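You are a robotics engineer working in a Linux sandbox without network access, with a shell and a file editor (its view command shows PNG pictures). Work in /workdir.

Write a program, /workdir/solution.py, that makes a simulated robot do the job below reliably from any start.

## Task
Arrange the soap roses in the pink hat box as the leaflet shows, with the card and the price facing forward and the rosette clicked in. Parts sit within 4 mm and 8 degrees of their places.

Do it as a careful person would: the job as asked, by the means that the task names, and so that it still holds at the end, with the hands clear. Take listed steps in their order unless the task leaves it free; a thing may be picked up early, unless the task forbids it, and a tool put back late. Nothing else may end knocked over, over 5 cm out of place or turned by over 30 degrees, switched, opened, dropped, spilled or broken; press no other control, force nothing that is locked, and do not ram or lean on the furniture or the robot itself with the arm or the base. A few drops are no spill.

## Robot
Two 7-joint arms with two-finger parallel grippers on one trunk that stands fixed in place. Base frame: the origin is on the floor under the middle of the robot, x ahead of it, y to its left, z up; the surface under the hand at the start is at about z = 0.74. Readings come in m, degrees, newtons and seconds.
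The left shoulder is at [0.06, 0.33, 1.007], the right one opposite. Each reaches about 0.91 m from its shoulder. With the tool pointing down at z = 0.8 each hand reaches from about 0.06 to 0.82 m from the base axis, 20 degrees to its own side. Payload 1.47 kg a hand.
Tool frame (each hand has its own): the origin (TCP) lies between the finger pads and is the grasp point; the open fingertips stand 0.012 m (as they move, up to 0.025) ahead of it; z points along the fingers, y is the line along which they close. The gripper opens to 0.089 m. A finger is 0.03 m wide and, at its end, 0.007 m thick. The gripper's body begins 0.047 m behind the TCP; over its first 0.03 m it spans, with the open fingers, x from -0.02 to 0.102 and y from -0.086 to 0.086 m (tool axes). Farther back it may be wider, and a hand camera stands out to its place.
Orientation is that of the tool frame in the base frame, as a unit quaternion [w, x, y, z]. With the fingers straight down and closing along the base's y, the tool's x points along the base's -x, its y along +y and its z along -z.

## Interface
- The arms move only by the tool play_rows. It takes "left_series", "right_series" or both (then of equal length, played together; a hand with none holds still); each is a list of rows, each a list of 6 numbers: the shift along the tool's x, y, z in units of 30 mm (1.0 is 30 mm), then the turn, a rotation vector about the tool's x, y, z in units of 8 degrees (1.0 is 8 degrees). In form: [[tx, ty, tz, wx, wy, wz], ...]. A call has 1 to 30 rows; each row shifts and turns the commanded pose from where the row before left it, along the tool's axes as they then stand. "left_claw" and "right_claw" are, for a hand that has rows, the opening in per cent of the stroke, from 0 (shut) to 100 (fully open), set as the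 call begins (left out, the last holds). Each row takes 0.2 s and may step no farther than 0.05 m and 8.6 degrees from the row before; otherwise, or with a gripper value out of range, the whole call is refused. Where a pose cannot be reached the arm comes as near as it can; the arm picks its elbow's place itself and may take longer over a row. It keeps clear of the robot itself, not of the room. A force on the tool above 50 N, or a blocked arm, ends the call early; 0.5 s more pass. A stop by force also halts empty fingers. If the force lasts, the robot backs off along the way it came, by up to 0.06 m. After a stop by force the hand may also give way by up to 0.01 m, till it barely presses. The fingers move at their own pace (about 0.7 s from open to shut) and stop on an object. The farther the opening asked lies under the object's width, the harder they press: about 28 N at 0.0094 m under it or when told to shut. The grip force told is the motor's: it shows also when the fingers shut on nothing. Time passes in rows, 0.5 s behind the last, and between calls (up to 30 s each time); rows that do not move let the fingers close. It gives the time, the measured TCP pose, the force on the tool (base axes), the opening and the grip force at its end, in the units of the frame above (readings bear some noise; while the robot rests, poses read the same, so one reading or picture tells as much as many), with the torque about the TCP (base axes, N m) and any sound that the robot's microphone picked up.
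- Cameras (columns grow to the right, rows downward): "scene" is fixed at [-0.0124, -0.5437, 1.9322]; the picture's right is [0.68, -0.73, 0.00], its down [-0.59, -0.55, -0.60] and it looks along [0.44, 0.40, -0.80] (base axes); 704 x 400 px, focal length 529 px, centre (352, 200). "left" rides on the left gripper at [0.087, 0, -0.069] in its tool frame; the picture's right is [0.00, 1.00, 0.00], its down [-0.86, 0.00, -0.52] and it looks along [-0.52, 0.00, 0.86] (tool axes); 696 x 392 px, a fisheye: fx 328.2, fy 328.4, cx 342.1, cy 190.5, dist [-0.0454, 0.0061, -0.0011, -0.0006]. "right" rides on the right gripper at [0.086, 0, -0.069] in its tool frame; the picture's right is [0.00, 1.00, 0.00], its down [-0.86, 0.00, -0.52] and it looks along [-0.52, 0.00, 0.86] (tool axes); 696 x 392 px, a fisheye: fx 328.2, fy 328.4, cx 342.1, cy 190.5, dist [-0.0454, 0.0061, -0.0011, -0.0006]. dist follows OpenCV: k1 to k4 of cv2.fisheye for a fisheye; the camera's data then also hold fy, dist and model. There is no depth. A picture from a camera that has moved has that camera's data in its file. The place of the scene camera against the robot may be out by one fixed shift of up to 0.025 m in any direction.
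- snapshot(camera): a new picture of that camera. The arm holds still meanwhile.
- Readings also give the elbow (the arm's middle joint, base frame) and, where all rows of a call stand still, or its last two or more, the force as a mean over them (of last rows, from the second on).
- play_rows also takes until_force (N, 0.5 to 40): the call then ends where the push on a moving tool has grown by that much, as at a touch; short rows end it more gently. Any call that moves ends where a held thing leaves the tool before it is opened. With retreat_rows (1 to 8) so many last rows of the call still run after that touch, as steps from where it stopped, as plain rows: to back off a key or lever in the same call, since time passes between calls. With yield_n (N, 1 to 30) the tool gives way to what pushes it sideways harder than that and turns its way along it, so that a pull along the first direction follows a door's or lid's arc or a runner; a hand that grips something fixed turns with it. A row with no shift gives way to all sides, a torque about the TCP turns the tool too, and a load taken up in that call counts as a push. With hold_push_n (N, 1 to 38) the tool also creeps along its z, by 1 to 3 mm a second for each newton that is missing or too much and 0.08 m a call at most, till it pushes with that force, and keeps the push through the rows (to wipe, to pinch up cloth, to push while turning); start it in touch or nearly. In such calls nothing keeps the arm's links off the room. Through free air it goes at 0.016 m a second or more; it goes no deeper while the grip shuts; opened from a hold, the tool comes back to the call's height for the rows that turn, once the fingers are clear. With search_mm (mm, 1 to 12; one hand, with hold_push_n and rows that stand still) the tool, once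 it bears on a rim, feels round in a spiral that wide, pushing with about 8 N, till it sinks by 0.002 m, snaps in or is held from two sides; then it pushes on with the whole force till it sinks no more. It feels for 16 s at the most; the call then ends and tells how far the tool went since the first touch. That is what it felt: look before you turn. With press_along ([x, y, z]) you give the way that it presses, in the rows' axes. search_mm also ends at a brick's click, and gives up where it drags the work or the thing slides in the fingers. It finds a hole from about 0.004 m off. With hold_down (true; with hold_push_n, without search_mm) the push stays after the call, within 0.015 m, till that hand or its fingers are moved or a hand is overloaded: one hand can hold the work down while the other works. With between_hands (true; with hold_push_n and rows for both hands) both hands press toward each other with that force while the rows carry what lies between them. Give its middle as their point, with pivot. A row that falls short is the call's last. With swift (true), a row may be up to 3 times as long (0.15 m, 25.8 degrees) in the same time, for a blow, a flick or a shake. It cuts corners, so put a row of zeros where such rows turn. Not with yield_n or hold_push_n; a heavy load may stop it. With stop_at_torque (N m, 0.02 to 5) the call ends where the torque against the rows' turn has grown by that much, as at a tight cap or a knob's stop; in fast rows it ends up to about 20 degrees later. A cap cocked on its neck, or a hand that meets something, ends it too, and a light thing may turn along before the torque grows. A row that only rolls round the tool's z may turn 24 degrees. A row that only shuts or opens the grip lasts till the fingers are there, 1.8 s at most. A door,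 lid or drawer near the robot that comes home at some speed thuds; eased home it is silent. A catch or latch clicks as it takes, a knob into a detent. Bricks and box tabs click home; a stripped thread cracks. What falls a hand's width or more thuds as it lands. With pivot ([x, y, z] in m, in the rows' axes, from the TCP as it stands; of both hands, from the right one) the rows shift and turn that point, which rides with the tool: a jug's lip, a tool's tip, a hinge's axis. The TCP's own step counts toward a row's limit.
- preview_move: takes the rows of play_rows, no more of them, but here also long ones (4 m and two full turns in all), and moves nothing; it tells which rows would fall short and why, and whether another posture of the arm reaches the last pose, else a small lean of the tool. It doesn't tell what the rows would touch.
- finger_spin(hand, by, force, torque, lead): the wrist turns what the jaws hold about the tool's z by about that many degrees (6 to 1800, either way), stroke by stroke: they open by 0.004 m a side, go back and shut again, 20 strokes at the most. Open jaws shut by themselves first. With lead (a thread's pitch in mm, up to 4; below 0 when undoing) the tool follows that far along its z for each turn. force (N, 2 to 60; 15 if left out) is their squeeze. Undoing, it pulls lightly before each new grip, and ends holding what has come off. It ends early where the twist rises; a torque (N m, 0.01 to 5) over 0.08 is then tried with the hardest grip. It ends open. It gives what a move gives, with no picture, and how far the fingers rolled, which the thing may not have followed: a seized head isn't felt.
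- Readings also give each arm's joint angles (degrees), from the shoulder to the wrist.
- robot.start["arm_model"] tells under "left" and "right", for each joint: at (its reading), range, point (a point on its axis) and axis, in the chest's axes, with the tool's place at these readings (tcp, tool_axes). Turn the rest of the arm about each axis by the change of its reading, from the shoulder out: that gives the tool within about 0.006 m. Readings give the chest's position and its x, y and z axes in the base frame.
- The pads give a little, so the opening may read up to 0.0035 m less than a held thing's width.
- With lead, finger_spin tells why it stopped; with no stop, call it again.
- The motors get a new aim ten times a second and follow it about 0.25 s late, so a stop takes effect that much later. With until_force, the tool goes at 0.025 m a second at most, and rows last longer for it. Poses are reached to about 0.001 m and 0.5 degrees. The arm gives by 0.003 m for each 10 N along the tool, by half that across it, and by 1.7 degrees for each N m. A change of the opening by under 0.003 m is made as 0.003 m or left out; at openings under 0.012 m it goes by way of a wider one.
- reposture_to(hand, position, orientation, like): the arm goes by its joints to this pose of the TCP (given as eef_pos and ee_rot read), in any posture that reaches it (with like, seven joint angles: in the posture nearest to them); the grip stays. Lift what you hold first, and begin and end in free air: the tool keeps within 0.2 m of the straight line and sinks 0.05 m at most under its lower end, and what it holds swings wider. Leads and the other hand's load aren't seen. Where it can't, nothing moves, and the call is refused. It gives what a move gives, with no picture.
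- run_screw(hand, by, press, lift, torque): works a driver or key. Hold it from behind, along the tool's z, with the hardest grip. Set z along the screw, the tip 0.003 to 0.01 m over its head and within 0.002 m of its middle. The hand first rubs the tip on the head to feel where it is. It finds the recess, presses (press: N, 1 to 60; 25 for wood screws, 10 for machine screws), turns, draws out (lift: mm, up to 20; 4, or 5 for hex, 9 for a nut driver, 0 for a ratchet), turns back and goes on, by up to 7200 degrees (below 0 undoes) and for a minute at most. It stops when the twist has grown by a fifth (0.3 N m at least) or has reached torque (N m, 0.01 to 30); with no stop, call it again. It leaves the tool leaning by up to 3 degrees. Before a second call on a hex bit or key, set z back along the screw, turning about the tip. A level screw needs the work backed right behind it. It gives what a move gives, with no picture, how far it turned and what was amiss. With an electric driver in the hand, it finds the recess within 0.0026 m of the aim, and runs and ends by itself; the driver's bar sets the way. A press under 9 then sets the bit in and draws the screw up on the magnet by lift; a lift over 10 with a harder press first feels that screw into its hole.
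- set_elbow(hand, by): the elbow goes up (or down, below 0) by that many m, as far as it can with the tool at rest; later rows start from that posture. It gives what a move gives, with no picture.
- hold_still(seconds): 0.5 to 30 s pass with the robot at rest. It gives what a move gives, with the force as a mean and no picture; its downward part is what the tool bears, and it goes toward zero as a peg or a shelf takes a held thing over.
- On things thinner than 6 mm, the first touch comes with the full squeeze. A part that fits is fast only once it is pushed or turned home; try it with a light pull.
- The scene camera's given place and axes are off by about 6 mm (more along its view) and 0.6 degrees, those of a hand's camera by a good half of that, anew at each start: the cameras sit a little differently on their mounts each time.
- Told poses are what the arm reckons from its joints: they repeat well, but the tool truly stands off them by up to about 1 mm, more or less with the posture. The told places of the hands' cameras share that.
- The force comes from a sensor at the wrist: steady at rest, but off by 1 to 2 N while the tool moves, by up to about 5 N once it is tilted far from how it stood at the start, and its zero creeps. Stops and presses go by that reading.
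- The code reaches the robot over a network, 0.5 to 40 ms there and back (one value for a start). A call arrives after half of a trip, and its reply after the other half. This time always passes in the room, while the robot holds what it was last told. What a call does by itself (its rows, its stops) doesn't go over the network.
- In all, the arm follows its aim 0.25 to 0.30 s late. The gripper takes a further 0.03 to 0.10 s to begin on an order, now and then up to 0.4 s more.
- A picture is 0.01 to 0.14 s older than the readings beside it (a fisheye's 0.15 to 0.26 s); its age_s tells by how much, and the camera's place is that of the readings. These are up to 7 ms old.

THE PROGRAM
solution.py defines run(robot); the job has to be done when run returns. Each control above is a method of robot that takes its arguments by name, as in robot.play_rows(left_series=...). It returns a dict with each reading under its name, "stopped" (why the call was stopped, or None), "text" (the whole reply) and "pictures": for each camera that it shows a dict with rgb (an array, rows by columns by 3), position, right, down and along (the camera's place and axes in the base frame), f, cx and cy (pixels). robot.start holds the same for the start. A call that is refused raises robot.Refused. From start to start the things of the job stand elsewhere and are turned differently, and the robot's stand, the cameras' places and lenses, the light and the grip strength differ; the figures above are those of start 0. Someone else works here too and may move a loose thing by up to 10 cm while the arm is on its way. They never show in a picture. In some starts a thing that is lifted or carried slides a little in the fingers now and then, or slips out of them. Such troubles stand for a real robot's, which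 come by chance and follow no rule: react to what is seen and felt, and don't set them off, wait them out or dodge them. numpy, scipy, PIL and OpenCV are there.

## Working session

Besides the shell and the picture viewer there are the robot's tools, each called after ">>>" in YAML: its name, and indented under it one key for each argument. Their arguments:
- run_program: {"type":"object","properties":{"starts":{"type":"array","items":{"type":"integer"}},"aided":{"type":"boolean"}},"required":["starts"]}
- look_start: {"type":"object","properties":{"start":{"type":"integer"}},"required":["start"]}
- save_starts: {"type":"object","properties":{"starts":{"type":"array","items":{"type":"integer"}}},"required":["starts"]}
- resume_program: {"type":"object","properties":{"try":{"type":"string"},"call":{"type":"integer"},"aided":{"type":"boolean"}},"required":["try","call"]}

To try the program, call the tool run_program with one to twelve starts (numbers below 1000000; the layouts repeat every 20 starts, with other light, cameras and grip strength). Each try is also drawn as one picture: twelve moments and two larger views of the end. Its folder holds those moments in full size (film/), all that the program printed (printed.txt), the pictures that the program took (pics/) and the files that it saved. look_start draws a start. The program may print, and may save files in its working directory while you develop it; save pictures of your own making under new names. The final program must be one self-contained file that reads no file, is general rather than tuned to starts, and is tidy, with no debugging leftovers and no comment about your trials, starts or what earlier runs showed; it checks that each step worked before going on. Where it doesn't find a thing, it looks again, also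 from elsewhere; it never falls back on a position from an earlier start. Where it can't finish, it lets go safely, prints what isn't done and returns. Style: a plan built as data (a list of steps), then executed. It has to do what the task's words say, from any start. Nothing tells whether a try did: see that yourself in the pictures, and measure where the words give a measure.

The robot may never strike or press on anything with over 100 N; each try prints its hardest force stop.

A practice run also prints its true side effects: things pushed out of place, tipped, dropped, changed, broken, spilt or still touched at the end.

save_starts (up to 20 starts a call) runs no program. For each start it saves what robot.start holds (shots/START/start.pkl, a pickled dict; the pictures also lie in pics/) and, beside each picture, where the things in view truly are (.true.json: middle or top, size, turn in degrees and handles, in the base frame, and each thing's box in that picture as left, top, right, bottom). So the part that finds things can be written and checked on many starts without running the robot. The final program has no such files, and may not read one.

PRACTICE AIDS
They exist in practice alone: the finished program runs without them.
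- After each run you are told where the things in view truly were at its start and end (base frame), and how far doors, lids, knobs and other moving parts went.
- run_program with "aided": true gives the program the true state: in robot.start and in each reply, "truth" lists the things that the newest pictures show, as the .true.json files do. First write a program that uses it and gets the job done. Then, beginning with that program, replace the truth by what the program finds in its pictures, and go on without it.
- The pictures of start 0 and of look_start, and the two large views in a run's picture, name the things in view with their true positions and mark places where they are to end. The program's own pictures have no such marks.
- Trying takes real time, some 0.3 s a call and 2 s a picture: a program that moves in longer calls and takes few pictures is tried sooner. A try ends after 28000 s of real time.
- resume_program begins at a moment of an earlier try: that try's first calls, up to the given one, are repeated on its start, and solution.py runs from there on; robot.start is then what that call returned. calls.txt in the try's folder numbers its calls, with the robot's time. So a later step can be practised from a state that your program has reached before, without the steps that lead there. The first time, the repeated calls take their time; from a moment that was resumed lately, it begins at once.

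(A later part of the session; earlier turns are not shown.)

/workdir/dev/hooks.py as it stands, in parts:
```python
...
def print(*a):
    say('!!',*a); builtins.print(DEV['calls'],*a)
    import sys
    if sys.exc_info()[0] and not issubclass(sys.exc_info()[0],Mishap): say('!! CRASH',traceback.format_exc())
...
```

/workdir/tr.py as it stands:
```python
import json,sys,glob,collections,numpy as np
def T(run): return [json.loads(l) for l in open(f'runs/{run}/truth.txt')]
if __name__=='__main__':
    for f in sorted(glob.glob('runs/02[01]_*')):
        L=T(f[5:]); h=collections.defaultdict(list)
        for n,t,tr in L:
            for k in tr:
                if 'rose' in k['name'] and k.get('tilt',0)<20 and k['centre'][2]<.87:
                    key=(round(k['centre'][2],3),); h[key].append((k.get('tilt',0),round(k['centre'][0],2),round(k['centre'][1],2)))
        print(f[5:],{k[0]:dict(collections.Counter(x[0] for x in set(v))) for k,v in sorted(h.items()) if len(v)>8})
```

```bash
cd /workdir && cat > t41.py <<'E'
from tr import T
import numpy as np,glob,collections,cv2
rows=[]
for run in sorted(glob.glob('runs/0*_start*')):
    try: tr=T(run[5:])
    except: continue
    H={}; ris=None
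    for c,t,th in tr:
        for x in th:
            if 'riser' in x['name']: ris=x
        if not any('riser' in x['name'] for x in th): continue
        for x in th:
            if 'red' in x['name'] and .858<x['centre'][2]<.864 and x['tilt']<20 and ris['centre'][2]>.83:
                d=(np.array(x['centre'])-ris['centre'])[:2]*1000
                if np.hypot(*d)>50: continue
                y=np.radians(ris['yaw']-90); d=np.array([d@[np.cos(y),np.sin(y)],d@[-np.sin(y),np.cos(y)]])
                k=int(round(np.degrees(np.arctan2(d[1],d[0]))/72))%5; h=np.radians(72*k)
                H.setdefault(k,[]).append((t,x['tilt'],*(d-37*np.array([np.cos(h),np.sin(h)])),ris['tilt']))
    for k,v in H.items():
        v=np.array(v); late=v[v[:,0]>v[0,0]+100]
        if len(late)>3: rows.append((run[5:],k,v[-1,0]-v[0,0],np.median(late[:,1]),late[-1,1],*late[-8:,2:4].mean(0),(late[:,1]==7).mean(),(late[:,1]==9).mean(), ((late[:,1]==9)&(late[:,4]>0)).sum(),(late[:,1]==9).sum()))
im=np.full((330,1650,3),255,np.uint8)
for r in rows:
    col={6:(255,0,255),7:(0,160,0),8:(160,160,160),9:(0,0,255)}.get(int(r[4]),(0,0,0))
    cv2.circle(im,(int(165+330*r[1]+r[5]*22),int(165-r[6]*22)),4,col,-1)
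for k in range(5): cv2.circle(im,(165+330*k,165),88,(0,0,0),1); cv2.circle(im,(165+330*k,165),2,(0,0,0),1)
cv2.imwrite('v/a.png',im)
print(len(rows),collections.Counter(r[4] for r in rows))
for r in rows:
    if r[4]!=8: print(r[0],r[1],np.round(r[2:],2))
print('9s with riser tilted',sum(r[9] for r in rows),'of',sum(r[10] for r in rows))
print('mean offset',np.mean([np.hypot(r[5],r[6]) for r in rows if r[4]==8]))
E
python t41.py
```

```text
149 Counter({np.float64(8.0): 140, np.float64(7.0): 9})
023_start54 3 [ 4.183e+02  8.000e+00  7.000e+00 -2.680e+00 -2.800e+00  2.000e-01
  0.000e+00  0.000e+00  0.000e+00]
025_start63 4 [447.4    7.     7.     2.37  -3.1    0.59   0.     0.     0.  ]
032_start103 4 [126.3    7.     7.     1.15  -3.64   1.     0.     0.     0.  ]
032_start111 3 [722.9    7.     7.    -3.02  -3.76   1.     0.     0.     0.  ]
032_start111 2 [595.3    7.     7.    -3.78   1.58   1.     0.     0.     0.  ]
038_start114 2 [126.9    7.     7.    -4.13   1.27   1.     0.     0.     0.  ]
038_start117 2 [ 7.691e+02  8.000e+00  7.000e+00 -2.650e+00  3.310e+00  2.600e-01
  0.000e+00  0.000e+00  0.000e+00]
038_start119 4 [244.1    7.     7.     0.7   -3.76   1.     0.     0.     0.  ]
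041_start129 4 [171.8    8.     7.     1.98  -3.88   0.38   0.     0.     0.  ]
9s with riser tilted 0 of 132
mean offset 4.602913221676929
```

View /workdir/v/a.png

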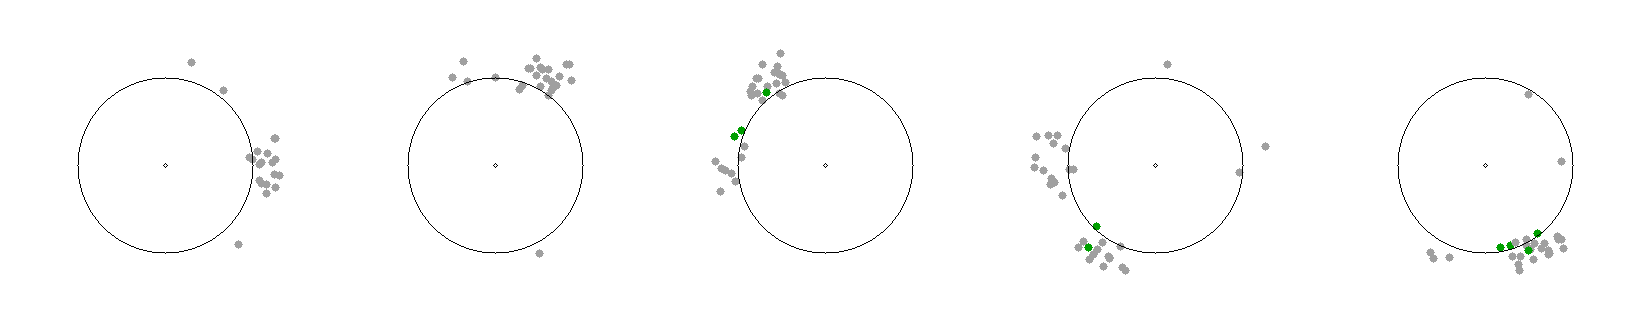

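```bash
cd /workdir && cat > t42.py <<'E'
from tr import T
import numpy as np,glob,collections,cv2
np.set_printoptions(suppress=True,linewidth=200)
rows=[];HH={}
for run in sorted(glob.glob('runs/0*_start*')):
    try: tr=T(run[5:])
    except: continue
    H={}; ris=None
    for c,t,th in tr:
        for x in th:
            if 'riser' in x['name']: ris=x
        if not any('riser' in x['name'] for x in th): continue
        for x in th:
            if 'red' in x['name'] and .858<x['centre'][2]<.864 and x['tilt']<20 and ris['centre'][2]>.83:
                d=(np.array(x['centre'])-ris['centre'])[:2]*1000
                if np.hypot(*d)>50: continue
                y=np.radians(ris['yaw']-90); d=np.array([d@[np.cos(y),np.sin(y)],d@[-np.sin(y),np.cos(y)]])
                k=int(round(np.degrees(np.arctan2(d[1],d[0]))/72))%5; h=np.radians(72*k); o=d-37*np.array([np.cos(h),np.sin(h)])
                H.setdefault(k,[]).append((t,x['tilt'],np.degrees(np.arctan2(o[1],o[0])),np.hypot(*o),(x['yaw']-ris['yaw'])%360,x['centre'][2]*1000-860,c))
    for k,v in H.items():
        v=np.array(v); HH[run[5:],k]=v
        if v[-1,0]-v[0,0]>100: rows.append((run[5:],k,v[-1,1],v[-1,2],v[-1,4]))
y=np.radians([r[4] for r in rows if r[2]==8])
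print('yaw harmonics',[(n,round(abs(np.exp(1j*n*y).mean()),2)) for n in range(1,25)])
yl=np.radians([r[4]-60*round(r[3]/60) for r in rows if r[2]==8])
print('rel lean',[(n,round(abs(np.exp(1j*n*yl).mean()),2)) for n in range(1,25)])
def show(key):
    v=HH[key]; keep=[0]+[i for i in range(1,len(v)) if (v[i,[1,4]]!=v[i-1,[1,4]]).any()]+[len(v)-1]
    print(key,' '.join('%.0f:%d/%.0f/%.1f/y%.0f'%(r[0]-v[0,0],*r[1:5]) for r in v[keep][:16]))
for r in rows:
    if r[2]!=8: show(r[:2])
for r in rows[-12:]: show(r[:2])
E
python t42.py
```

```text
yaw harmonics [(1, np.float64(0.19)), (2, np.float64(0.11)), (3, np.float64(0.09)), (4, np.float64(0.05)), (5, np.float64(0.04)), (6, np.float64(0.09)), (7, np.float64(0.05)), (8, np.float64(0.03)), (9, np.float64(0.09)), (10, np.float64(0.09)), (11, np.float64(0.05)), (12, np.float64(0.13)), (13, np.float64(0.01)), (14, np.float64(0.03)), (15, np.float64(0.09)), (16, np.float64(0.03)), (17, np.float64(0.02)), (18, np.float64(0.09)), (19, np.float64(0.07)), (20, np.float64(0.08)), (21, np.float64(0.13)), (22, np.float64(0.08)), (23, np.float64(0.15)), (24, np.float64(0.21))]
rel lean [(1, np.float64(0.14)), (2, np.float64(0.08)), (3, np.float64(0.1)), (4, np.float64(0.08)), (5, np.float64(0.06)), (6, np.float64(0.09)), (7, np.float64(0.06)), (8, np.float64(0.08)), (9, np.float64(0.1)), (10, np.float64(0.45)), (11, np.float64(0.05)), (12, np.float64(0.13)), (13, np.float64(0.12)), (14, np.float64(0.18)), (15, np.float64(0.12)), (16, np.float64(0.11)), (17, np.float64(0.11)), (18, np.float64(0.09)), (19, np.float64(0.03)), (20, np.float64(0.29)), (21, np.float64(0.09)), (22, np.float64(0.07)), (23, np.float64(0.03)), (24, np.float64(0.21))]
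('023_start54', 3) 0:4/-139/1.6/y115 1:4/-135/2.1/y114 2:5/-148/3.0/y114 78:7/-135/3.0/y115 80:7/-124/4.6/y114 158:8/-125/4.9/y114 404:8/-133/4.4/y115 406:8/-124/4.6/y116 409:7/-134/3.9/y116 418:7/-134/3.9/y116
('025_start63', 4) 0:7/-63/3.3/y327 1:8/-77/5.1/y326 2:5/22/2.5/y323 12:1/109/0.8/y324 13:3/37/0.9/y324 14:7/35/3.7/y324 38:6/-10/3.2/y325 39:7/-23/4.3/y325 62:6/-15/3.6/y324 63:7/-9/4.2/y325 86:6/22/3.1/y325 87:8/-2/4.7/y325 108:6/-15/3.6/y325 110:5/33/3.0/y325 111:7/23/3.8/y326 133:6/33/3.0/y325
('032_start103', 4) 0:6/-98/3.6/y31 1:6/-76/3.0/y30 2:7/-83/3.9/y30 90:7/-72/3.8/y31 94:7/-72/3.8/y30 126:7/-72/3.8/y30
('032_start111', 3) 0:5/-133/3.9/y326 1:6/-133/3.9/y326 2:7/-133/3.9/y325 723:7/-129/4.8/y325
('032_start111', 2) 0:7/157/4.1/y354 595:7/157/4.1/y354
('038_start114', 2) 0:5/167/3.6/y229 2:7/144/4.0/y228 103:7/152/4.8/y227 104:7/163/4.3/y226 127:7/163/4.3/y226
('038_start117', 2) 0:5/143/1.9/y33 2:7/148/4.1/y33 198:7/138/4.1/y34 275:8/132/4.5/y34 356:8/128/5.2/y36 747:7/115/4.3/y36 769:7/129/4.2/y36
('038_start119', 4) 0:7/-99/4.2/y206 78:7/-79/3.8/y207 79:7/-79/3.8/y206 162:7/-94/3.9/y205 244:7/-79/3.8/y205
('041_start129', 4) 0:6/-51/3.8/y105 1:7/-60/4.5/y107 2:8/-60/4.5/y107 150:8/-63/4.4/y108 151:7/-63/4.4/y108 172:7/-63/4.4/y108
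('041_start129', 3) 0:7/-146/3.7/y77 2:7/-146/3.7/y75 100:8/-134/4.2/y73 101:8/-134/4.2/y72 126:8/-124/4.4/y73 130:8/-133/4.7/y71 210:8/-133/5.1/y70 211:7/-125/4.4/y70 212:8/-125/4.4/y69 280:8/-133/5.1/y67 302:8/-133/5.1/y67
('041_start129', 4) 0:6/-51/3.8/y105 1:7/-60/4.5/y107 2:8/-60/4.5/y107 150:8/-63/4.4/y108 151:7/-63/4.4/y108 172:7/-63/4.4/y108
('041_start130', 2) 0:5/128/2.8/y298 1:6/116/3.0/y297 2:8/125/4.3/y297 302:8/126/4.4/y296 303:9/119/4.8/y295 304:8/119/4.8/y294 350:8/119/4.8/y294
('041_start130', 1) 0:6/71/4.2/y315 1:7/63/3.3/y315 238:7/71/4.2/y314 242:8/53/5.1/y315 243:9/54/5.7/y316 244:8/54/5.7/y316 290:8/54/5.7/y316
('041_start131', 0) 0:6/-13/3.6/y159 1:6/-23/3.8/y158 2:7/-26/4.8/y158 60:7/-26/4.8/y157 61:7/-22/5.2/y156 195:8/-16/4.8/y155 196:7/1/4.4/y154 198:8/-10/3.9/y154 274:8/-8/4.4/y153 347:8/-8/4.4/y152 351:9/-6/5.0/y151 352:8/-6/5.0/y150 401:9/-6/5.0/y150 402:8/2/5.0/y150 430:9/-5/5.2/y150 433:10/-10/6.1/y150
('041_start131', 4) 0:6/-83/3.7/y323 1:6/-72/3.8/y322 2:7/-83/3.1/y322 132:7/-73/4.4/y323 136:7/-74/4.6/y322 138:8/13/4.2/y322 214:8/1/4.3/y321 215:8/4/4.9/y322 287:8/1/4.3/y321 291:9/8/4.3/y320 292:8/8/4.3/y319 341:9/8/4.3/y319 342:8/10/5.0/y319 368:8/10/5.0/y318 370:9/4/4.9/y319 373:10/4/4.9/y319
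('041_start131', 3) 0:8/-141/4.8/y124 3:8/-106/5.0/y126 78:8/-113/4.6/y125 79:8/-117/4.7/y126 152:8/-125/4.4/y125 156:9/-121/4.3/y125 157:8/-121/4.3/y125 205:9/-121/4.3/y126 206:8/-113/4.6/y126 234:9/-117/4.7/y126 237:10/-119/5.7/y126 238:8/-117/4.7/y126 271:8/-117/4.7/y126
('041_start131', 1) 0:5/47/3.5/y321 1:6/63/3.5/y321 2:8/48/4.5/y321 50:8/48/5.5/y320 50:8/56/5.2/y319 77:8/56/5.2/y318 79:9/52/5.0/y318 82:10/53/6.0/y317 82:8/52/5.0/y317 116:8/52/4.0/y317
('041_start132', 0) 0:4/12/2.9/y84 1:5/15/2.1/y83 2:8/-11/3.7/y82 91:9/-15/5.2/y79 92:8/1/4.9/y79 94:8/1/4.9/y78 262:9/-8/4.4/y77 263:8/-5/5.2/y78 339:8/-13/5.3/y77 342:8/-8/4.4/y78 438:8/-5/5.2/y78
('041_start132', 4) 0:4/-115/2.5/y279 3:7/-82/3.5/y279 95:7/-110/4.7/y278 98:8/-129/4.8/y278 167:8/-124/4.3/y279 171:8/-124/4.3/y278 172:8/-119/4.8/y279 248:8/-124/5.3/y278 251:8/-124/4.3/y279 254:8/-124/4.3/y280 254:8/-124/5.3/y279 310:8/-117/3.8/y280 314:8/-119/4.8/y281 315:8/-117/3.8/y282 348:8/-119/4.8/y282
('041_start132', 1) 0:3/109/1.3/y340 1:4/102/2.7/y340 2:8/89/4.4/y341 72:8/98/4.7/y342 76:8/98/4.7/y341 77:8/97/4.2/y342 153:8/88/4.0/y341 156:8/98/4.7/y342 252:8/116/4.4/y342
('041_start132', 3) 0:3/-157/1.6/y340 1:4/-131/2.6/y341 2:7/-130/3.6/y342 77:7/-141/3.5/y341 81:8/-125/4.4/y341 82:8/-113/4.6/y342 143:8/-106/5.0/y343 144:8/-106/5.0/y342 176:8/-106/5.0/y342
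```

```bash
cd /workdir
for d in runs/037_*; do echo == $d; grep -E "DROP|DRAG|dragged|!!" $d/log.txt | cut -c1-230 | head -14; done
```

```text
== runs/037_start104
[140 163s 145r] DROP price [ 0.5539 -0.2258  0.88  ]
[142 165s 146r] !! price in its pocket: the price slipped out of the fingers
[220 284s 297r] DRAG price [ 0.4954 -0.2235  0.7476] az -1 tilt 2 level 0.748 swing 11 via [[0.51, -0.22], [0.45, -0.22], [0.41, -0.3], [0.37, -0.34], [0.33, -0.38], [0.29, -0.42], [0.25, -0.47]] true-est red soap rose [47.6 74.5 
[227 304s 310r]   dragged to [ 0.4158 -0.2598  0.7476] az 10 f [-0.3 -0.2  0.2]
[234 310s 317r] DRAG price [ 0.4501 -0.2193  0.7456] az 6 tilt 10 level 0.748 swing 4 via [[0.47, -0.22], [0.42, -0.28], [0.38, -0.33], [0.34, -0.37], [0.3, -0.41], [0.26, -0.45]] true-est red soap rose [92.9 71.3 21.4]
[240 329s 329r]   dragged to [ 0.3741 -0.323   0.7456] az 10 f [-0.5  0.1  0. ]
[247 336s 335r] !! price in its pocket: the price is not where it was expected
[331 464s 468r] DRAG price [ 0.4504 -0.221   0.7487] az 3 tilt 2 level 0.748 swing 7 via [[0.47, -0.22], [0.42, -0.28], [0.38, -0.33], [0.34, -0.37], [0.3, -0.41], [0.26, -0.45]] true-est pink soap rose [-46.4 124.   10.3]
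[338 484s 481r]   dragged to [ 0.3732 -0.3238  0.7487] az 10 f [-0.6  0.  -0.2]
[345 491s 488r] !! price in its pocket: the price is not where it was expected
[440 635s 639r] DROP card [ 0.6135 -0.2432  0.9166]
[442 637s 640r] !! card in the tube: the card slipped out of the fingers
[525 765s 802r] DRAG card [ 0.55   -0.3495  0.7444] az 114 tilt 4 level 0.740 swing -70 via [[0.55, -0.34], [0.48, -0.39], [0.4, -0.43], [0.32, -0.47], [0.25, -0.47]] true-est pink soap rose [ 82.  203.5  22.6]
[532 789s 818r]   dragged to [ 0.4349 -0.4162  0.7444] az 44 f [-0.1  0.1  0.2]
== runs/037_start105
[138 161s 144r] DROP price [ 0.5528 -0.2756  0.8801]
[140 163s 145r] !! price in its pocket: the price slipped out of the fingers
[217 281s 293r] DRAG price [ 0.4941 -0.2749  0.7485] az -0 tilt 2 level 0.748 swing 10 via [[0.51, -0.27], [0.53, -0.2], [0.49, -0.15], [0.41, -0.15], [0.37, -0.22], [0.33, -0.3], [0.29, -0.38], [0.25, -0.46]] true-est hat box pri
[223 298s 306r]   dragged to [ 0.4849 -0.1634  0.7485] az 10 f [-0.2 -0.3 -0.1]
[229 303s 312r] DRAG price [ 0.4839 -0.1726  0.7499] az 9 tilt 1 level 0.748 swing 1 via [[0.5, -0.17], [0.43, -0.14], [0.38, -0.2], [0.34, -0.28], [0.3, -0.36], [0.26, -0.44]] true-est hat box price card [21.1  3.6 -0.9]
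[235 321s 325r]   dragged to [ 0.3803 -0.1706  0.7499] az 10 f [-0.1 -0.3  0.1]
[241 325s 330r] DRAG price [ 0.4178 -0.1803  0.7434] az 13 tilt 8 level 0.740 swing -3 via [[0.43, -0.18], [0.37, -0.22], [0.33, -0.3], [0.29, -0.38], [0.25, -0.46]] true-est hat box price card [21.2  5.3  1.6]
[250 349s 346r]   dragged to [ 0.3371 -0.2574  0.7434] az 10 f [ 0.3 -0.3 -0.1]
[256 354s 351r] DRAG price [ 0.3704 -0.2562  0.7419] az 11 tilt 3 level 0.740 swing -1 via [[0.39, -0.25], [0.35, -0.33], [0.31, -0.4], [0.27, -0.44]] true-est cream soap rose [-18.4 146.2  17.1]
[261 372s 362r]   dragged to [ 0.3141 -0.3731  0.7419] az 10 f [-0.1 -0.4  0. ]
[267 377s 369r] DRAG price [ 0.3253 -0.3598  0.7421] az 9 tilt 2 level 0.740 swing 1 via [[0.34, -0.36], [0.3, -0.41], [0.26, -0.45]] true-est hat box price card [21.7  2.8 -1.1]
[272 394s 380r]   dragged to [ 0.24   -0.457   0.7421] az 10 f [-0.3 -0.4 -0.1]
[278 401s 387r] DRAG price [ 0.2515 -0.4419  0.7415] az 4 tilt 2 level 0.740 swing 6 via [[0.27, -0.44]] true-est hat box price card [21.5  0.9 -0.5]
[283 418s 398r]   dragged to [ 0.1852 -0.4978  0.7415] az 10 f [ 0.1 -0.6  0.4]
== runs/037_start109
[144 183s 157r] DROP price [ 0.5459 -0.2657  0.8796]
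[146 185s 158r] !! price in its pocket: the price slipped out of the fingers
[224 308s 299r] DRAG price [ 0.4874 -0.2626  0.7483] az -3 tilt 1 level 0.748 swing 13 via [[0.5, -0.26], [0.44, -0.26], [0.36, -0.3], [0.32, -0.37], [0.28, -0.43], [0.25, -0.47]] true-est pink soap rose [  34.6 -165.4   10.7]
[231 328s 312r]   dragged to [ 0.3871 -0.2814  0.7483] az 10 f [-0.8 -0.3  0.3]
[237 333s 318r] DRAG price [ 0.4453 -0.2572  0.7448] az 5 tilt 2 level 0.748 swing 5 via [[0.46, -0.26], [0.38, -0.29], [0.33, -0.35], [0.29, -0.42], [0.25, -0.46]] true-est red soap rose [-33.3 151.2  14.2]
[243 351s 329r]   dragged to [ 0.3321 -0.317   0.7448] az 10 f [-0.4 -0.2  0. ]
[250 358s 335r] DRAG price [ 0.4406 -0.2582  0.7416] az 4 tilt 13 level 0.748 swing 6 via [[0.46, -0.26], [0.38, -0.29], [0.33, -0.35], [0.29, -0.42], [0.25, -0.46]] true-est red soap rose [-28.6 152.2  17.4]
[256 376s 345r]   dragged to [ 0.3302 -0.3216  0.7416] az 10 f [-0.5 -0.1  0.1]
[263 383s 351r] DRAG price [ 0.4371 -0.262   0.7453] az 3 tilt 11 level 0.740 swing 7 via [[0.45, -0.26], [0.37, -0.3], [0.32, -0.37], [0.28, -0.43], [0.25, -0.47]] true-est red soap rose [-25.1 156.   13.7]
[271 406s 365r]   dragged to [ 0.3273 -0.3271  0.7453] az 10 f [-0.7 -0.1  0.2]
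[280 415s 372r] DRAG price [ 0.3911 -0.4168  0.7543] az 109 tilt 26 level 0.740 swing -70 via [[0.39, -0.4], [0.31, -0.45], [0.25, -0.47]] true-est pink soap rose [130.9 -11.2   4.7]
[286 436s 384r]   dragged to [ 0.3624 -0.4387  0.7543] az 92 f [0.  0.1 0. ]
[292 441s 391r] DRAG price [ 0.3591 -0.5014  0.7783] az -126 tilt 35 level 0.740 swing 70 via [[0.35, -0.51], [0.3, -0.47]] true-est pink soap rose [162.9  73.4 -19.3]
[297 461s 402r]   dragged to [ 0.2474 -0.4574  0.7783] az -56 f [-1.1 -0.2 -0.1]
```

```bash
cd /workdir && cat src/25_fit.py; sed -n 1,143p src/20_pic.py
```

```text
# ---------------------------------------------------------------- fitting shapes to pictures

class Patch:
    """The part of a picture around a point, as a pinhole camera aimed at it would show it, with its rows along a given way."""

    def __init__(self, picture, centre, along, half, coats, step):
        self.picture, self.step, self.middle = picture, step, round(half / step)
        self.depth = norm(centre - picture.eye)
        view = frame(picture.eye, axes(centre - picture.eye, along))
        self.view = inverse(view)
        self.points = carry(view, level_grid(self.depth * Z, half, step).swapaxes(0, 1))
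        self.shown = [self.shade(coat.colour) for coat in coats]
        self.other = [(1 - shown) * (1 - np.max([self.shade(c) for c in ('dark', *coat.hiding)], 0)) * self.read(picture.seen)
                      for coat, shown in zip(coats, self.shown)]
        self.gain = [shown - other for shown, other in zip(self.shown, self.other)]

    def read(self, image):
        return self.picture.read(image, self.points)

    def shade(self, colour):
        return {'post': self.pale_satin, 'line': self.lines}.get(colour, lambda: self.read(self.picture.map(colour)))()

    def lines(self):
        """Where a thin line of any colour runs along the rows."""
        light = np.sqrt(self.read(self.picture.rgb) / (self.read(self.picture.rgb).mean(dtype=np.float32) + 1))
        light = cv2.GaussianBlur(light, (0, 0), 0.003 / self.step, sigmaY=0.0004 / self.step)
        above, below = [light - np.roll(light, round(by / self.step), 0) for by in (0.003, -0.003)]
        return ramp(np.sqrt(np.maximum((above * below).sum(-1), 0)), 0.01, 0.14) * self.read(self.picture.seen)

    def pale_satin(self):
        satin, depth = self.shade('satin'), self.read(self.picture.tones)[..., 1:].sum(-1)
        usual = np.percentile(depth[satin > 0.9], 60) if (satin > 0.9).any() else 0
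        pale = satin * ramp(depth, 0.93 * usual, 0.8 * usual).astype(np.float32)
        return cv2.morphologyEx(pale, cv2.MORPH_OPEN, disc(0.0015 / self.step))

    def project(self, poses, points):
        v = carry(self.view @ poses, points)
        return v[..., :2] / np.maximum(v[..., 2:], 0.01) * self.depth / self.step + self.middle

    def cover(self, image, poses, bodies):
        """For each pose the image's sum (mm^2) over what the bodies cover."""
        corners = [self.project(poses, body) for body in bodies]
        every = np.concatenate(corners, 1)
        low = np.clip(every.min(1) - 1, 0, len(image) - 1).astype(int)
        high = np.clip(every.max(1) + 2, low + 1, len(image)).astype(int)
        corners = [np.round((c - low[:, None]) * 16).astype(np.int32) for c in corners]
        sums = np.zeros(len(poses))
        for k, ((left, top), (right, bottom)) in enumerate(zip(low, high)):
            mask = np.zeros((bottom - top, right - left), np.uint8)
            for c in corners:
                cv2.fillConvexPoly(mask, cv2.convexHull(c[k]), 1, shift=4)
            sums[k] = cv2.mean(image[top:bottom, left:right], mask)[0] * cv2.countNonZero(mask)
        return sums * (1000 * self.step) ** 2


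def search(score, count, rounds, size=40):
    """The point near the origin with the highest score, by random trials that narrow down."""
    random = np.random.default_rng(0)
    weights = np.log(size // 4 + 0.5) - np.log(np.arange(1, size // 4 + 1))
    weights /= weights.sum()
    mean, covariance = np.zeros(count), np.eye(count)
    for _ in range(rounds):
        steps = random.standard_normal((size // 2, count)) @ np.linalg.cholesky(covariance).T
        steps = np.r_[steps, -steps]
        best = steps[np.argsort(-score(mean + steps))[:len(weights)]]
        mean = mean + weights @ best
        covariance = 0.5 * covariance + 0.5 * (best.T * weights) @ best + 1e-8 * np.eye(count)
    return mean


def nudges(x):
    T = np.tile(np.eye(4), (len(x), 1, 1))
    T[:, :3, :3], T[:, :3, 3] = Rotation.from_rotvec(x[:, 3:]).as_matrix(), x[:, :3]
    return T


class Sight:
    """A shape and the parts of some pictures where it is expected."""

    def __init__(self, coats, pictures, pose, margin=0.02, step=0.0005):
        self.coats = coats
        corners = np.concatenate([body for coat in coats for body in coat.bodies])
        middle = (corners.min(0) + corners.max(0)) / 2
        half = norm(corners - middle).max() + margin
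        self.patches = [Patch(picture, carry(pose, middle), pose[:3, 2], half, coats, step) for picture in pictures]

    def sums(self, layer, poses):
        return np.array([[patch.cover(image, poses, coat.bodies) for coat, image in zip(self.coats, getattr(patch, layer))]
                         for patch in self.patches])

    def score(self, poses):
        return np.array([coat.weight for coat in self.coats]) @ self.sums('gain', poses).sum(0)

    def fit(self, pose, slack, about=None, rounds=22):
        """The best pose near the given one; slack tells how far it may be off along and about the axes of a frame."""
        about = pose if about is None else about
        free, inner = np.diag(slack)[np.flatnonzero(slack)], inverse(about) @ pose
        x = search(lambda x: self.score(about @ nudges(x @ free) @ inner) - 2 * (x ** 2).sum(1), len(free), rounds)
        return nudged(about, x @ free) @ inner

    def match(self, pose):
        """For each picture and coat, the share of its area in sight that has the right colour."""
        shown, other = self.sums('shown', pose[None])[..., 0], self.sums('other', pose[None])[..., 0]
        return (shown + 2) / (shown + other + 4)
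# ---------------------------------------------------------------- pictures

def ramp(x, low, high):
    """0 at low, 1 at high, straight in between."""
    return np.clip((x - low) / (high - low), 0, 1)


def band(x, low, high, soft):
    return ramp(x, low - soft, low + soft) * ramp(x, high + soft, high - soft)


# Each takes a pixel's brightness, red and blue (logarithms, the wood's being 0) and gives 0 to 1.
COLOURS = {
    'wood': lambda l, r, b: band(r + 0.5 * b + 0.08 * l, -0.06, 0.15, 0.02) * band(b, -0.3, 0.15, 0.02) * ramp(l, -1.7, -1.4),
    'lit': lambda l, r, b: np.minimum(np.exp(l) / 1.5, 1),
    'warm': lambda l, r, b: ramp(b, 0.2, 0.0),
    'green': lambda l, r, b: ramp(-r - 0.5 * np.maximum(b, 0), 0.12, 0.42) * ramp(b, 0.3, 0.2),
    'stem': lambda l, r, b: ramp(-r, 0.12, 0.42) * ramp(-b, 0.01, 0.11),
    'foam': lambda l, r, b: ramp(-r, 0.3, 0.45) * band(b, -0.1, 0.2, 0.04),
    'cream': lambda l, r, b: ramp(0.4 * b - r - 0.11 * l, 0.1, 0.16) * band(r, -0.33, 0.04, 0.03) * band(b, -0.1, 0.4, 0.04),
    'pink': lambda l, r, b: ramp(b, 0.2, 0.45) * ramp(r, 0.1, 0.3) * ramp(r - b, 0.45, 0.2),
    'red': lambda l, r, b: ramp(r, 0.35, 0.7) * ramp(r - b, 0.2, 0.45) * ramp(b, 0.0, 0.15),
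    'satin': lambda l, r, b: ramp(b, 0.15, 0.4) * ramp(r + b, 0.35, 0.75),
    'paper': lambda l, r, b: ramp(b, 0.08, 0.2) * ramp(r - b, 0.5, 0.3) * ramp(l, -1.3, -1.0),
    'white': lambda l, r, b: ramp(b - r, 0.07, 0.16) * ramp(r + b, 0.34, 0.24) * ramp(r + b, -0.16, -0.08) * ramp(l, -1.3, -1.0),
    'hole': lambda l, r, b: ramp(cv2.morphologyEx(l, cv2.MORPH_BLACKHAT, disc(7)), 0.25, 0.7) * ramp(r, -0.2, -0.1),
    'dark': lambda l, r, b: ramp(l, -0.95, -1.25) * ramp(r + 0.11 * l, 0, -0.06),
    'box': lambda l, r, b: band(r, -0.07, 0.3, 0.05) * band(b, 0.2, 0.48, 0.05),
}


class Camera:
    """What is learnt about a hand's camera: how it sits on its mount, how far its arm's readings are off, how it shows the wood."""

    def __init__(self):
        self.offset, self.shift = np.eye(4), np.zeros(3)
        self.wood = None


class Picture:
    """A fisheye picture with its place, and maps of how well each pixel fits the job's colours."""

    def __init__(self, data, camera, opening):
        self.rgb, self.camera, self.opening = data['rgb'], camera, opening
        self.maps, self.screen = {}, None
        told = np.column_stack([data['right'], data['down'], data['along']])
        self.told = frame(data['position'], Rotation.from_matrix(told).as_matrix())
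        self.focal, self.centre = np.array([data['f'], data['fy']]), np.array([data['cx'], data['cy']])
        self.lens = np.r_[data['dist'][::-1], 1]
        self.size = np.array(self.rgb.shape[1::-1])

    @property
    def pose(self):
        return shifted(self.told, self.camera.shift) @ self.camera.offset

    @property
    def eye(self):
        return self.pose[:3, 3]

    def project(self, points, pose=None):
        pose = self.pose if pose is None else pose
        v = (points - pose[:3, 3]) @ pose[:3, :3]
        r = np.hypot(v[..., 0], v[..., 1]) + 1e-12
        theta = np.minimum(np.arctan2(r, v[..., 2]), 1.6)
        return v[..., :2] * (theta * np.polyval(self.lens, theta ** 2) / r)[..., None] * self.focal + self.centre

    def rays(self, pixels):
        xy = (np.asarray(pixels, float) - self.centre) / self.focal
        r = theta = norm(xy) + 1e-12
        for _ in range(6):
            theta = r / np.polyval(self.lens, np.minimum(theta, 1.6) ** 2)
        v = np.concatenate([xy * (np.sin(theta) / r)[..., None], np.cos(theta)[..., None]], -1)
        return v @ self.pose[:3, :3].T

    def on_level(self, pixels, z):
        rays = self.rays(pixels)
        return self.eye + rays * ((z - self.eye[2]) / np.minimum(rays[..., 2], -1e-3))[..., None]

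    def hides(self, points):
        """Which of the points lie behind the screen, a drum as wide as the box, given by the middle of its top."""
        sight, off = self.eye - points, (self.screen - points)[..., :2]
        below = (self.screen[2] - points[..., 2]) / np.maximum(sight[..., 2], 1e-3)
        share = np.clip((off * sight[..., :2]).sum(-1) / (norm(sight[..., :2]) ** 2 + 1e-9), 0, below)
        return (below > 0) & (norm(off - share[..., None] * sight[..., :2]) < BOX_RADIUS)

    def behind(self, screen):
        picture = copy(self)
        picture.screen = screen
        return picture

    def read(self, image, points):
        """The image's values where the points show; 0 outside of it and behind the screen."""
        pixels = self.project(points).astype(np.float32).reshape(-1, 2)
        if self.screen is not None:
            pixels[self.hides(points).ravel()] = -9
        count = len(pixels)
        if not count:
            return np.zeros(points.shape[:-1] + image.shape[2:])
        pixels = np.resize(pixels, (-(-count // 500), 500, 2))
        values = cv2.remap(image, pixels, None, cv2.INTER_LINEAR)
        return values.reshape(-1, *image.shape[2:])[:count].reshape(*points.shape[:-1], *image.shape[2:])

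    @property
    def raw_tones(self):
        """Per pixel the logarithms of brightness, red over green and blue over green."""
        r, g, b = np.log(cv2.GaussianBlur(self.rgb.astype(np.float32), (0, 0), 0.8) + 6).transpose(2, 0, 1)
        return np.dstack([np.maximum(np.maximum(r, g), b), r - g, b - g])

    @property
    def tones(self):
        return self.raw_tones - self.camera.wood

    @cached_property
    def seen(self):
        """1 where the pixel shows the room, 0 at the own fingers and the picture's edges."""
        seen = np.zeros(self.rgb.shape[:2], np.float32)
        cv2.circle(seen, tuple(self.centre.astype(int).tolist()), 325, 1.0, -1)
        seen[:3], seen[-32:] = 0, 0
        for block in finger_blocks(self.opening):
            corners = self.project(grid(*block), CAMERA @ self.camera.offset)
            cv2.fillConvexPoly(seen, cv2.convexHull(corners.astype(np.int32)), 0.0)
        return cv2.erode(seen, np.ones((11, 11)))

    @cached_property
    def bare(self):
        """1 where nothing but wood shows."""
        return cv2.GaussianBlur(self.map('wood'), (0, 0), 1.2)

    def map(self, colour):
        if colour not in self.maps:
            self.maps[colour] = (255 * COLOURS[colour](*self.tones.transpose(2, 0, 1)) * self.seen).astype(np.uint8)
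        return self.maps[colour] / np.float32(255)


def learn_wood(camera, pictures):
    """Takes the commonest colour on the table as the camera's reference."""
    table = grid(np.arange(0.25, 0.75, 0.01), np.arange(-0.45, 0.55, 0.01), [TABLE])
    tones = np.concatenate([p.read(p.raw_tones, table) for p in pictures])
    tones = tones[tones[:, 0] > np.log(60)]
    wood = np.median(tones, 0)
    for _ in range(4):
        wood = np.median(tones[norm(tones[:, 1:] - wood[1:]) < 0.12], 0)
    camera.wood = wood.astype(np.float32)
```

```bash
cd /workdir && sed -n 1,95p src/10_geo.py; cat t39.py; sed -n 1,60p fake.py; cat ed.py
```

```text
import itertools
from collections import Counter
from contextlib import contextmanager, suppress
from copy import copy
from dataclasses import dataclass, replace
from functools import cache, cached_property

import cv2
import numpy as np
from numpy.linalg import inv as inverse
from scipy import ndimage
from scipy.optimize import least_squares
from scipy.spatial.distance import cdist
from scipy.spatial.transform import Rotation

X, Y, Z = np.eye(3)


# ---------------------------------------------------------------- geometry

def norm(v):
    return np.linalg.norm(v, axis=-1)


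def unit(v):
    v = np.asarray(v, float)
    return v / (norm(v)[..., None] + 1e-12)


def heading(degrees):
    a = np.radians(degrees)
    return np.stack([np.cos(a), np.sin(a), np.zeros_like(a)], -1)


def azimuth(v):
    return np.degrees(np.arctan2(v[..., 1], v[..., 0]))


def wrap(degrees, period=360):
    return (degrees + period / 2) % period - period / 2


def angle(a, b):
    return np.degrees(np.arccos(np.clip((unit(a) * unit(b)).sum(-1), -1, 1)))


def turn(axis, degrees):
    return Rotation.from_rotvec(unit(axis) * np.radians(degrees)).as_matrix()


def axes(z, x):
    """The rotation with this z axis whose x axis is nearest to the given one."""
    z = unit(z)
    x = unit(x - z * (z @ x))
    return np.column_stack([x, np.cross(z, x), z])


def frame(p=(0, 0, 0), R=np.eye(3)):
    T = np.eye(4)
    T[:3, :3], T[:3, 3] = R, p
    return T


def carry(T, points):
    """Points given in the frame T (or in each of many frames), in the outer frame."""
    points = np.asarray(points, float)
    if T.ndim == 2:
        return points @ T[:3, :3].T + T[:3, 3]
    return points @ np.swapaxes(T[:, :3, :3], 1, 2) + T[:, None, :3, 3]


def shifted(T, by):
    T = T.copy()
    T[..., :3, 3] += by
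    return T


def nudged(T, x):
    """T shifted by x[:3] and turned by the rotation vector x[3:], both in its own axes."""
    return T @ frame(x[:3], Rotation.from_rotvec(x[3:6]).as_matrix())


def apart(A, B):
    """The angle in degrees between two frames, or between each of many."""
    return np.degrees(np.arccos(np.clip(((A[..., :3, :3] * B[..., :3, :3]).sum((-1, -2)) - 1) / 2, -1, 1)))


def spins(count):
    return np.array([frame(R=turn(Z, 360 * k / count)) for k in range(count)])


def ring(radius, count, z=0.0, first=0.0):
    return radius * heading(first + np.arange(count) * 360 / count) + z * Z


import sys; sys.argv=['x']
from fake import *
robot,job,P=setup(21)
for a in job.arms: robot.put(a.name,a.rest,a.kinematics.solve(a.rest)[0][0]); a.read(robot.reply()); a.aim=a.pose
print(job.scene.edge)
arm=job.arms[1]
for kind in SHEETS:
  job.scene.things=[job.box]
  top={'price':.014,'card':.019}[kind]
  for y in (-.47,-.485,-.5,-.53,-.56):
    row=[]
    for az in (-45,-30,-15,0,15,30,45,60):
        for over in (.024,):
            z=heading(az); t=Thing(kind,frame(np.array([job.scene.edge,y,TABLE+.001])+(top-over)*z,axes(z,Z)))
            job.scene.things=[job.box,t]
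            m=job.plan_take(arm,t,LAST_GRIPS[kind]); row.append('  -  ' if m is None else '%5.1f'%m.cost)
    print(kind,y,*row)
print(np.degrees(m.q) if m else '')
"""Offline kinematic dry run of the planner on logged surveys."""
from dv import *
import sys,time,traceback
exec(src())
class Fake:
    class Refused(Exception): pass
    def __init__(s,start):
        s.start=start; s.st={k:v for k,v in start.items() if k.startswith(('left_','right_'))}; s.n=0; s.swings=0
        s.K={h:Kinematics(start['arm_model'][h],np.array(start['chest position'])) for h in ('left','right')}
    def T(s,h):
        w,*v=s.st[h+'_ee_rot']; return frame(s.st[h+'_eef_pos'],Rotation.from_quat([*v,w]).as_matrix())
    def put(s,h,T,q):
        x,y,z,w=Rotation.from_matrix(T[:3,:3]).as_quat(); s.st.update({h+'_eef_pos':T[:3,3],h+'_ee_rot':[w,x,y,z],h+'_joint angles':np.degrees(q)})
    def reply(s): s.n+=1; return dict(s.st,stopped=None,heard='snap')
    def reposture_to(s,hand,position,orientation,like):
        w,*v=orientation; s.put(hand,frame(position,Rotation.from_quat([*v,w]).as_matrix()),np.radians(like)); s.swings+=1; return s.reply()
    def hold_still(s,seconds): return s.reply()
    def play_rows(s,**a):
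        for h in ('left','right'):
            if h+'_series' in a:
                T=s.T(h); q=np.radians(s.st[h+'_joint angles']); assert len(a[h+'_series'])<=30
                for r in np.array(a[h+'_series'],float):
                    T=nudged(T,np.r_[r[:3]*.03,np.radians(r[3:]*8)]); qq,ok=s.K[h].follow(T[None],q[None],steps=8); q=qq[0]
                s.short=getattr(s,'short',0)+(not ok[0])
                s.put(h,T,q)
                if h+'_claw' in a:
                    w=a[h+'_claw']/100*STROKE; s.st[h+'_grip_width']=s.felt if s.felt and w<s.felt else w
        return s.reply()
    felt=0
def setup(s):
    L,P,box,ris=calibrated(s,globals(),('survey',))
    robot=Fake(L['start']); job=Job(robot,[st.place for st in PLAN if st.place])
    job.box=Thing('box',box); job.scene.things=[job.box]; job.take_stock(P,.2); job.scene.learn_heights(P)
    return robot,job,P
def dry(s,verbose=False):
    robot,job,P=setup(s); t0=time.time()
    import types
    def look(self): robot.reply(); robot.reply(); return types.SimpleNamespace(eye=carry(self.pose,CAMERA[:3,3]))
    Arm.look=look
    real=Sight
    globals()['Sight']=lambda *a,**k: types.SimpleNamespace(match=lambda p:np.ones(1))
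    ins=job.inspect; sep=[]
    def inspect(arm,sw):
        r=ins(arm,sw); d=[p.eye-arm.load.at for p in r]
        if len(r)>1: sep.append(round(abs(wrap(azimuth(d[0])-azimuth(d[1])))))
        else: sep.append((round(azimuth(d[0])),round(90-angle(d[0],Z))))
        return r
    job.inspect=inspect
    job.measure_box=lambda *a:(job.box.pose,0,0)
    job.locate=job.orient=job.align=job.verify=job.track_box=lambda *a,**k:5
    co=job.close_on
    def close_on(arm,thing,grip,*a,**k):
        robot.felt=np.mean(grip.feels)
        try: return co(arm,thing,grip,*a,**k)
        finally: robot.felt=0
    job.close_on=close_on
    pt=job.plan_transfer; out=[]
    def plan_transfer(place,things):
        r=pt(place,things)
        out.append('NONE' if r is None else '%s%s%s:%.1f'%(r.arm.name[0],r.grip.part[0].upper(),'D'*(r.grip.sits is None and not r.thing.upright)+'T'*(r.grip.sits is not None and r.grip.opened>.03),r.cost)); return r
def sub(p,*pairs):
    s=open(p).read()
    for a,b in zip(pairs[::2],pairs[1::2]):
        assert a in s,(p,a)
        s=s.replace(a,b)
    open(p,'w').write(s)
def between(p,a,b,new):
    s=open(p).read(); i=s.index(a); j=s.index(b,i) if b else len(s)
    open(p,'w').write(s[:i]+new+s[j:])
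```

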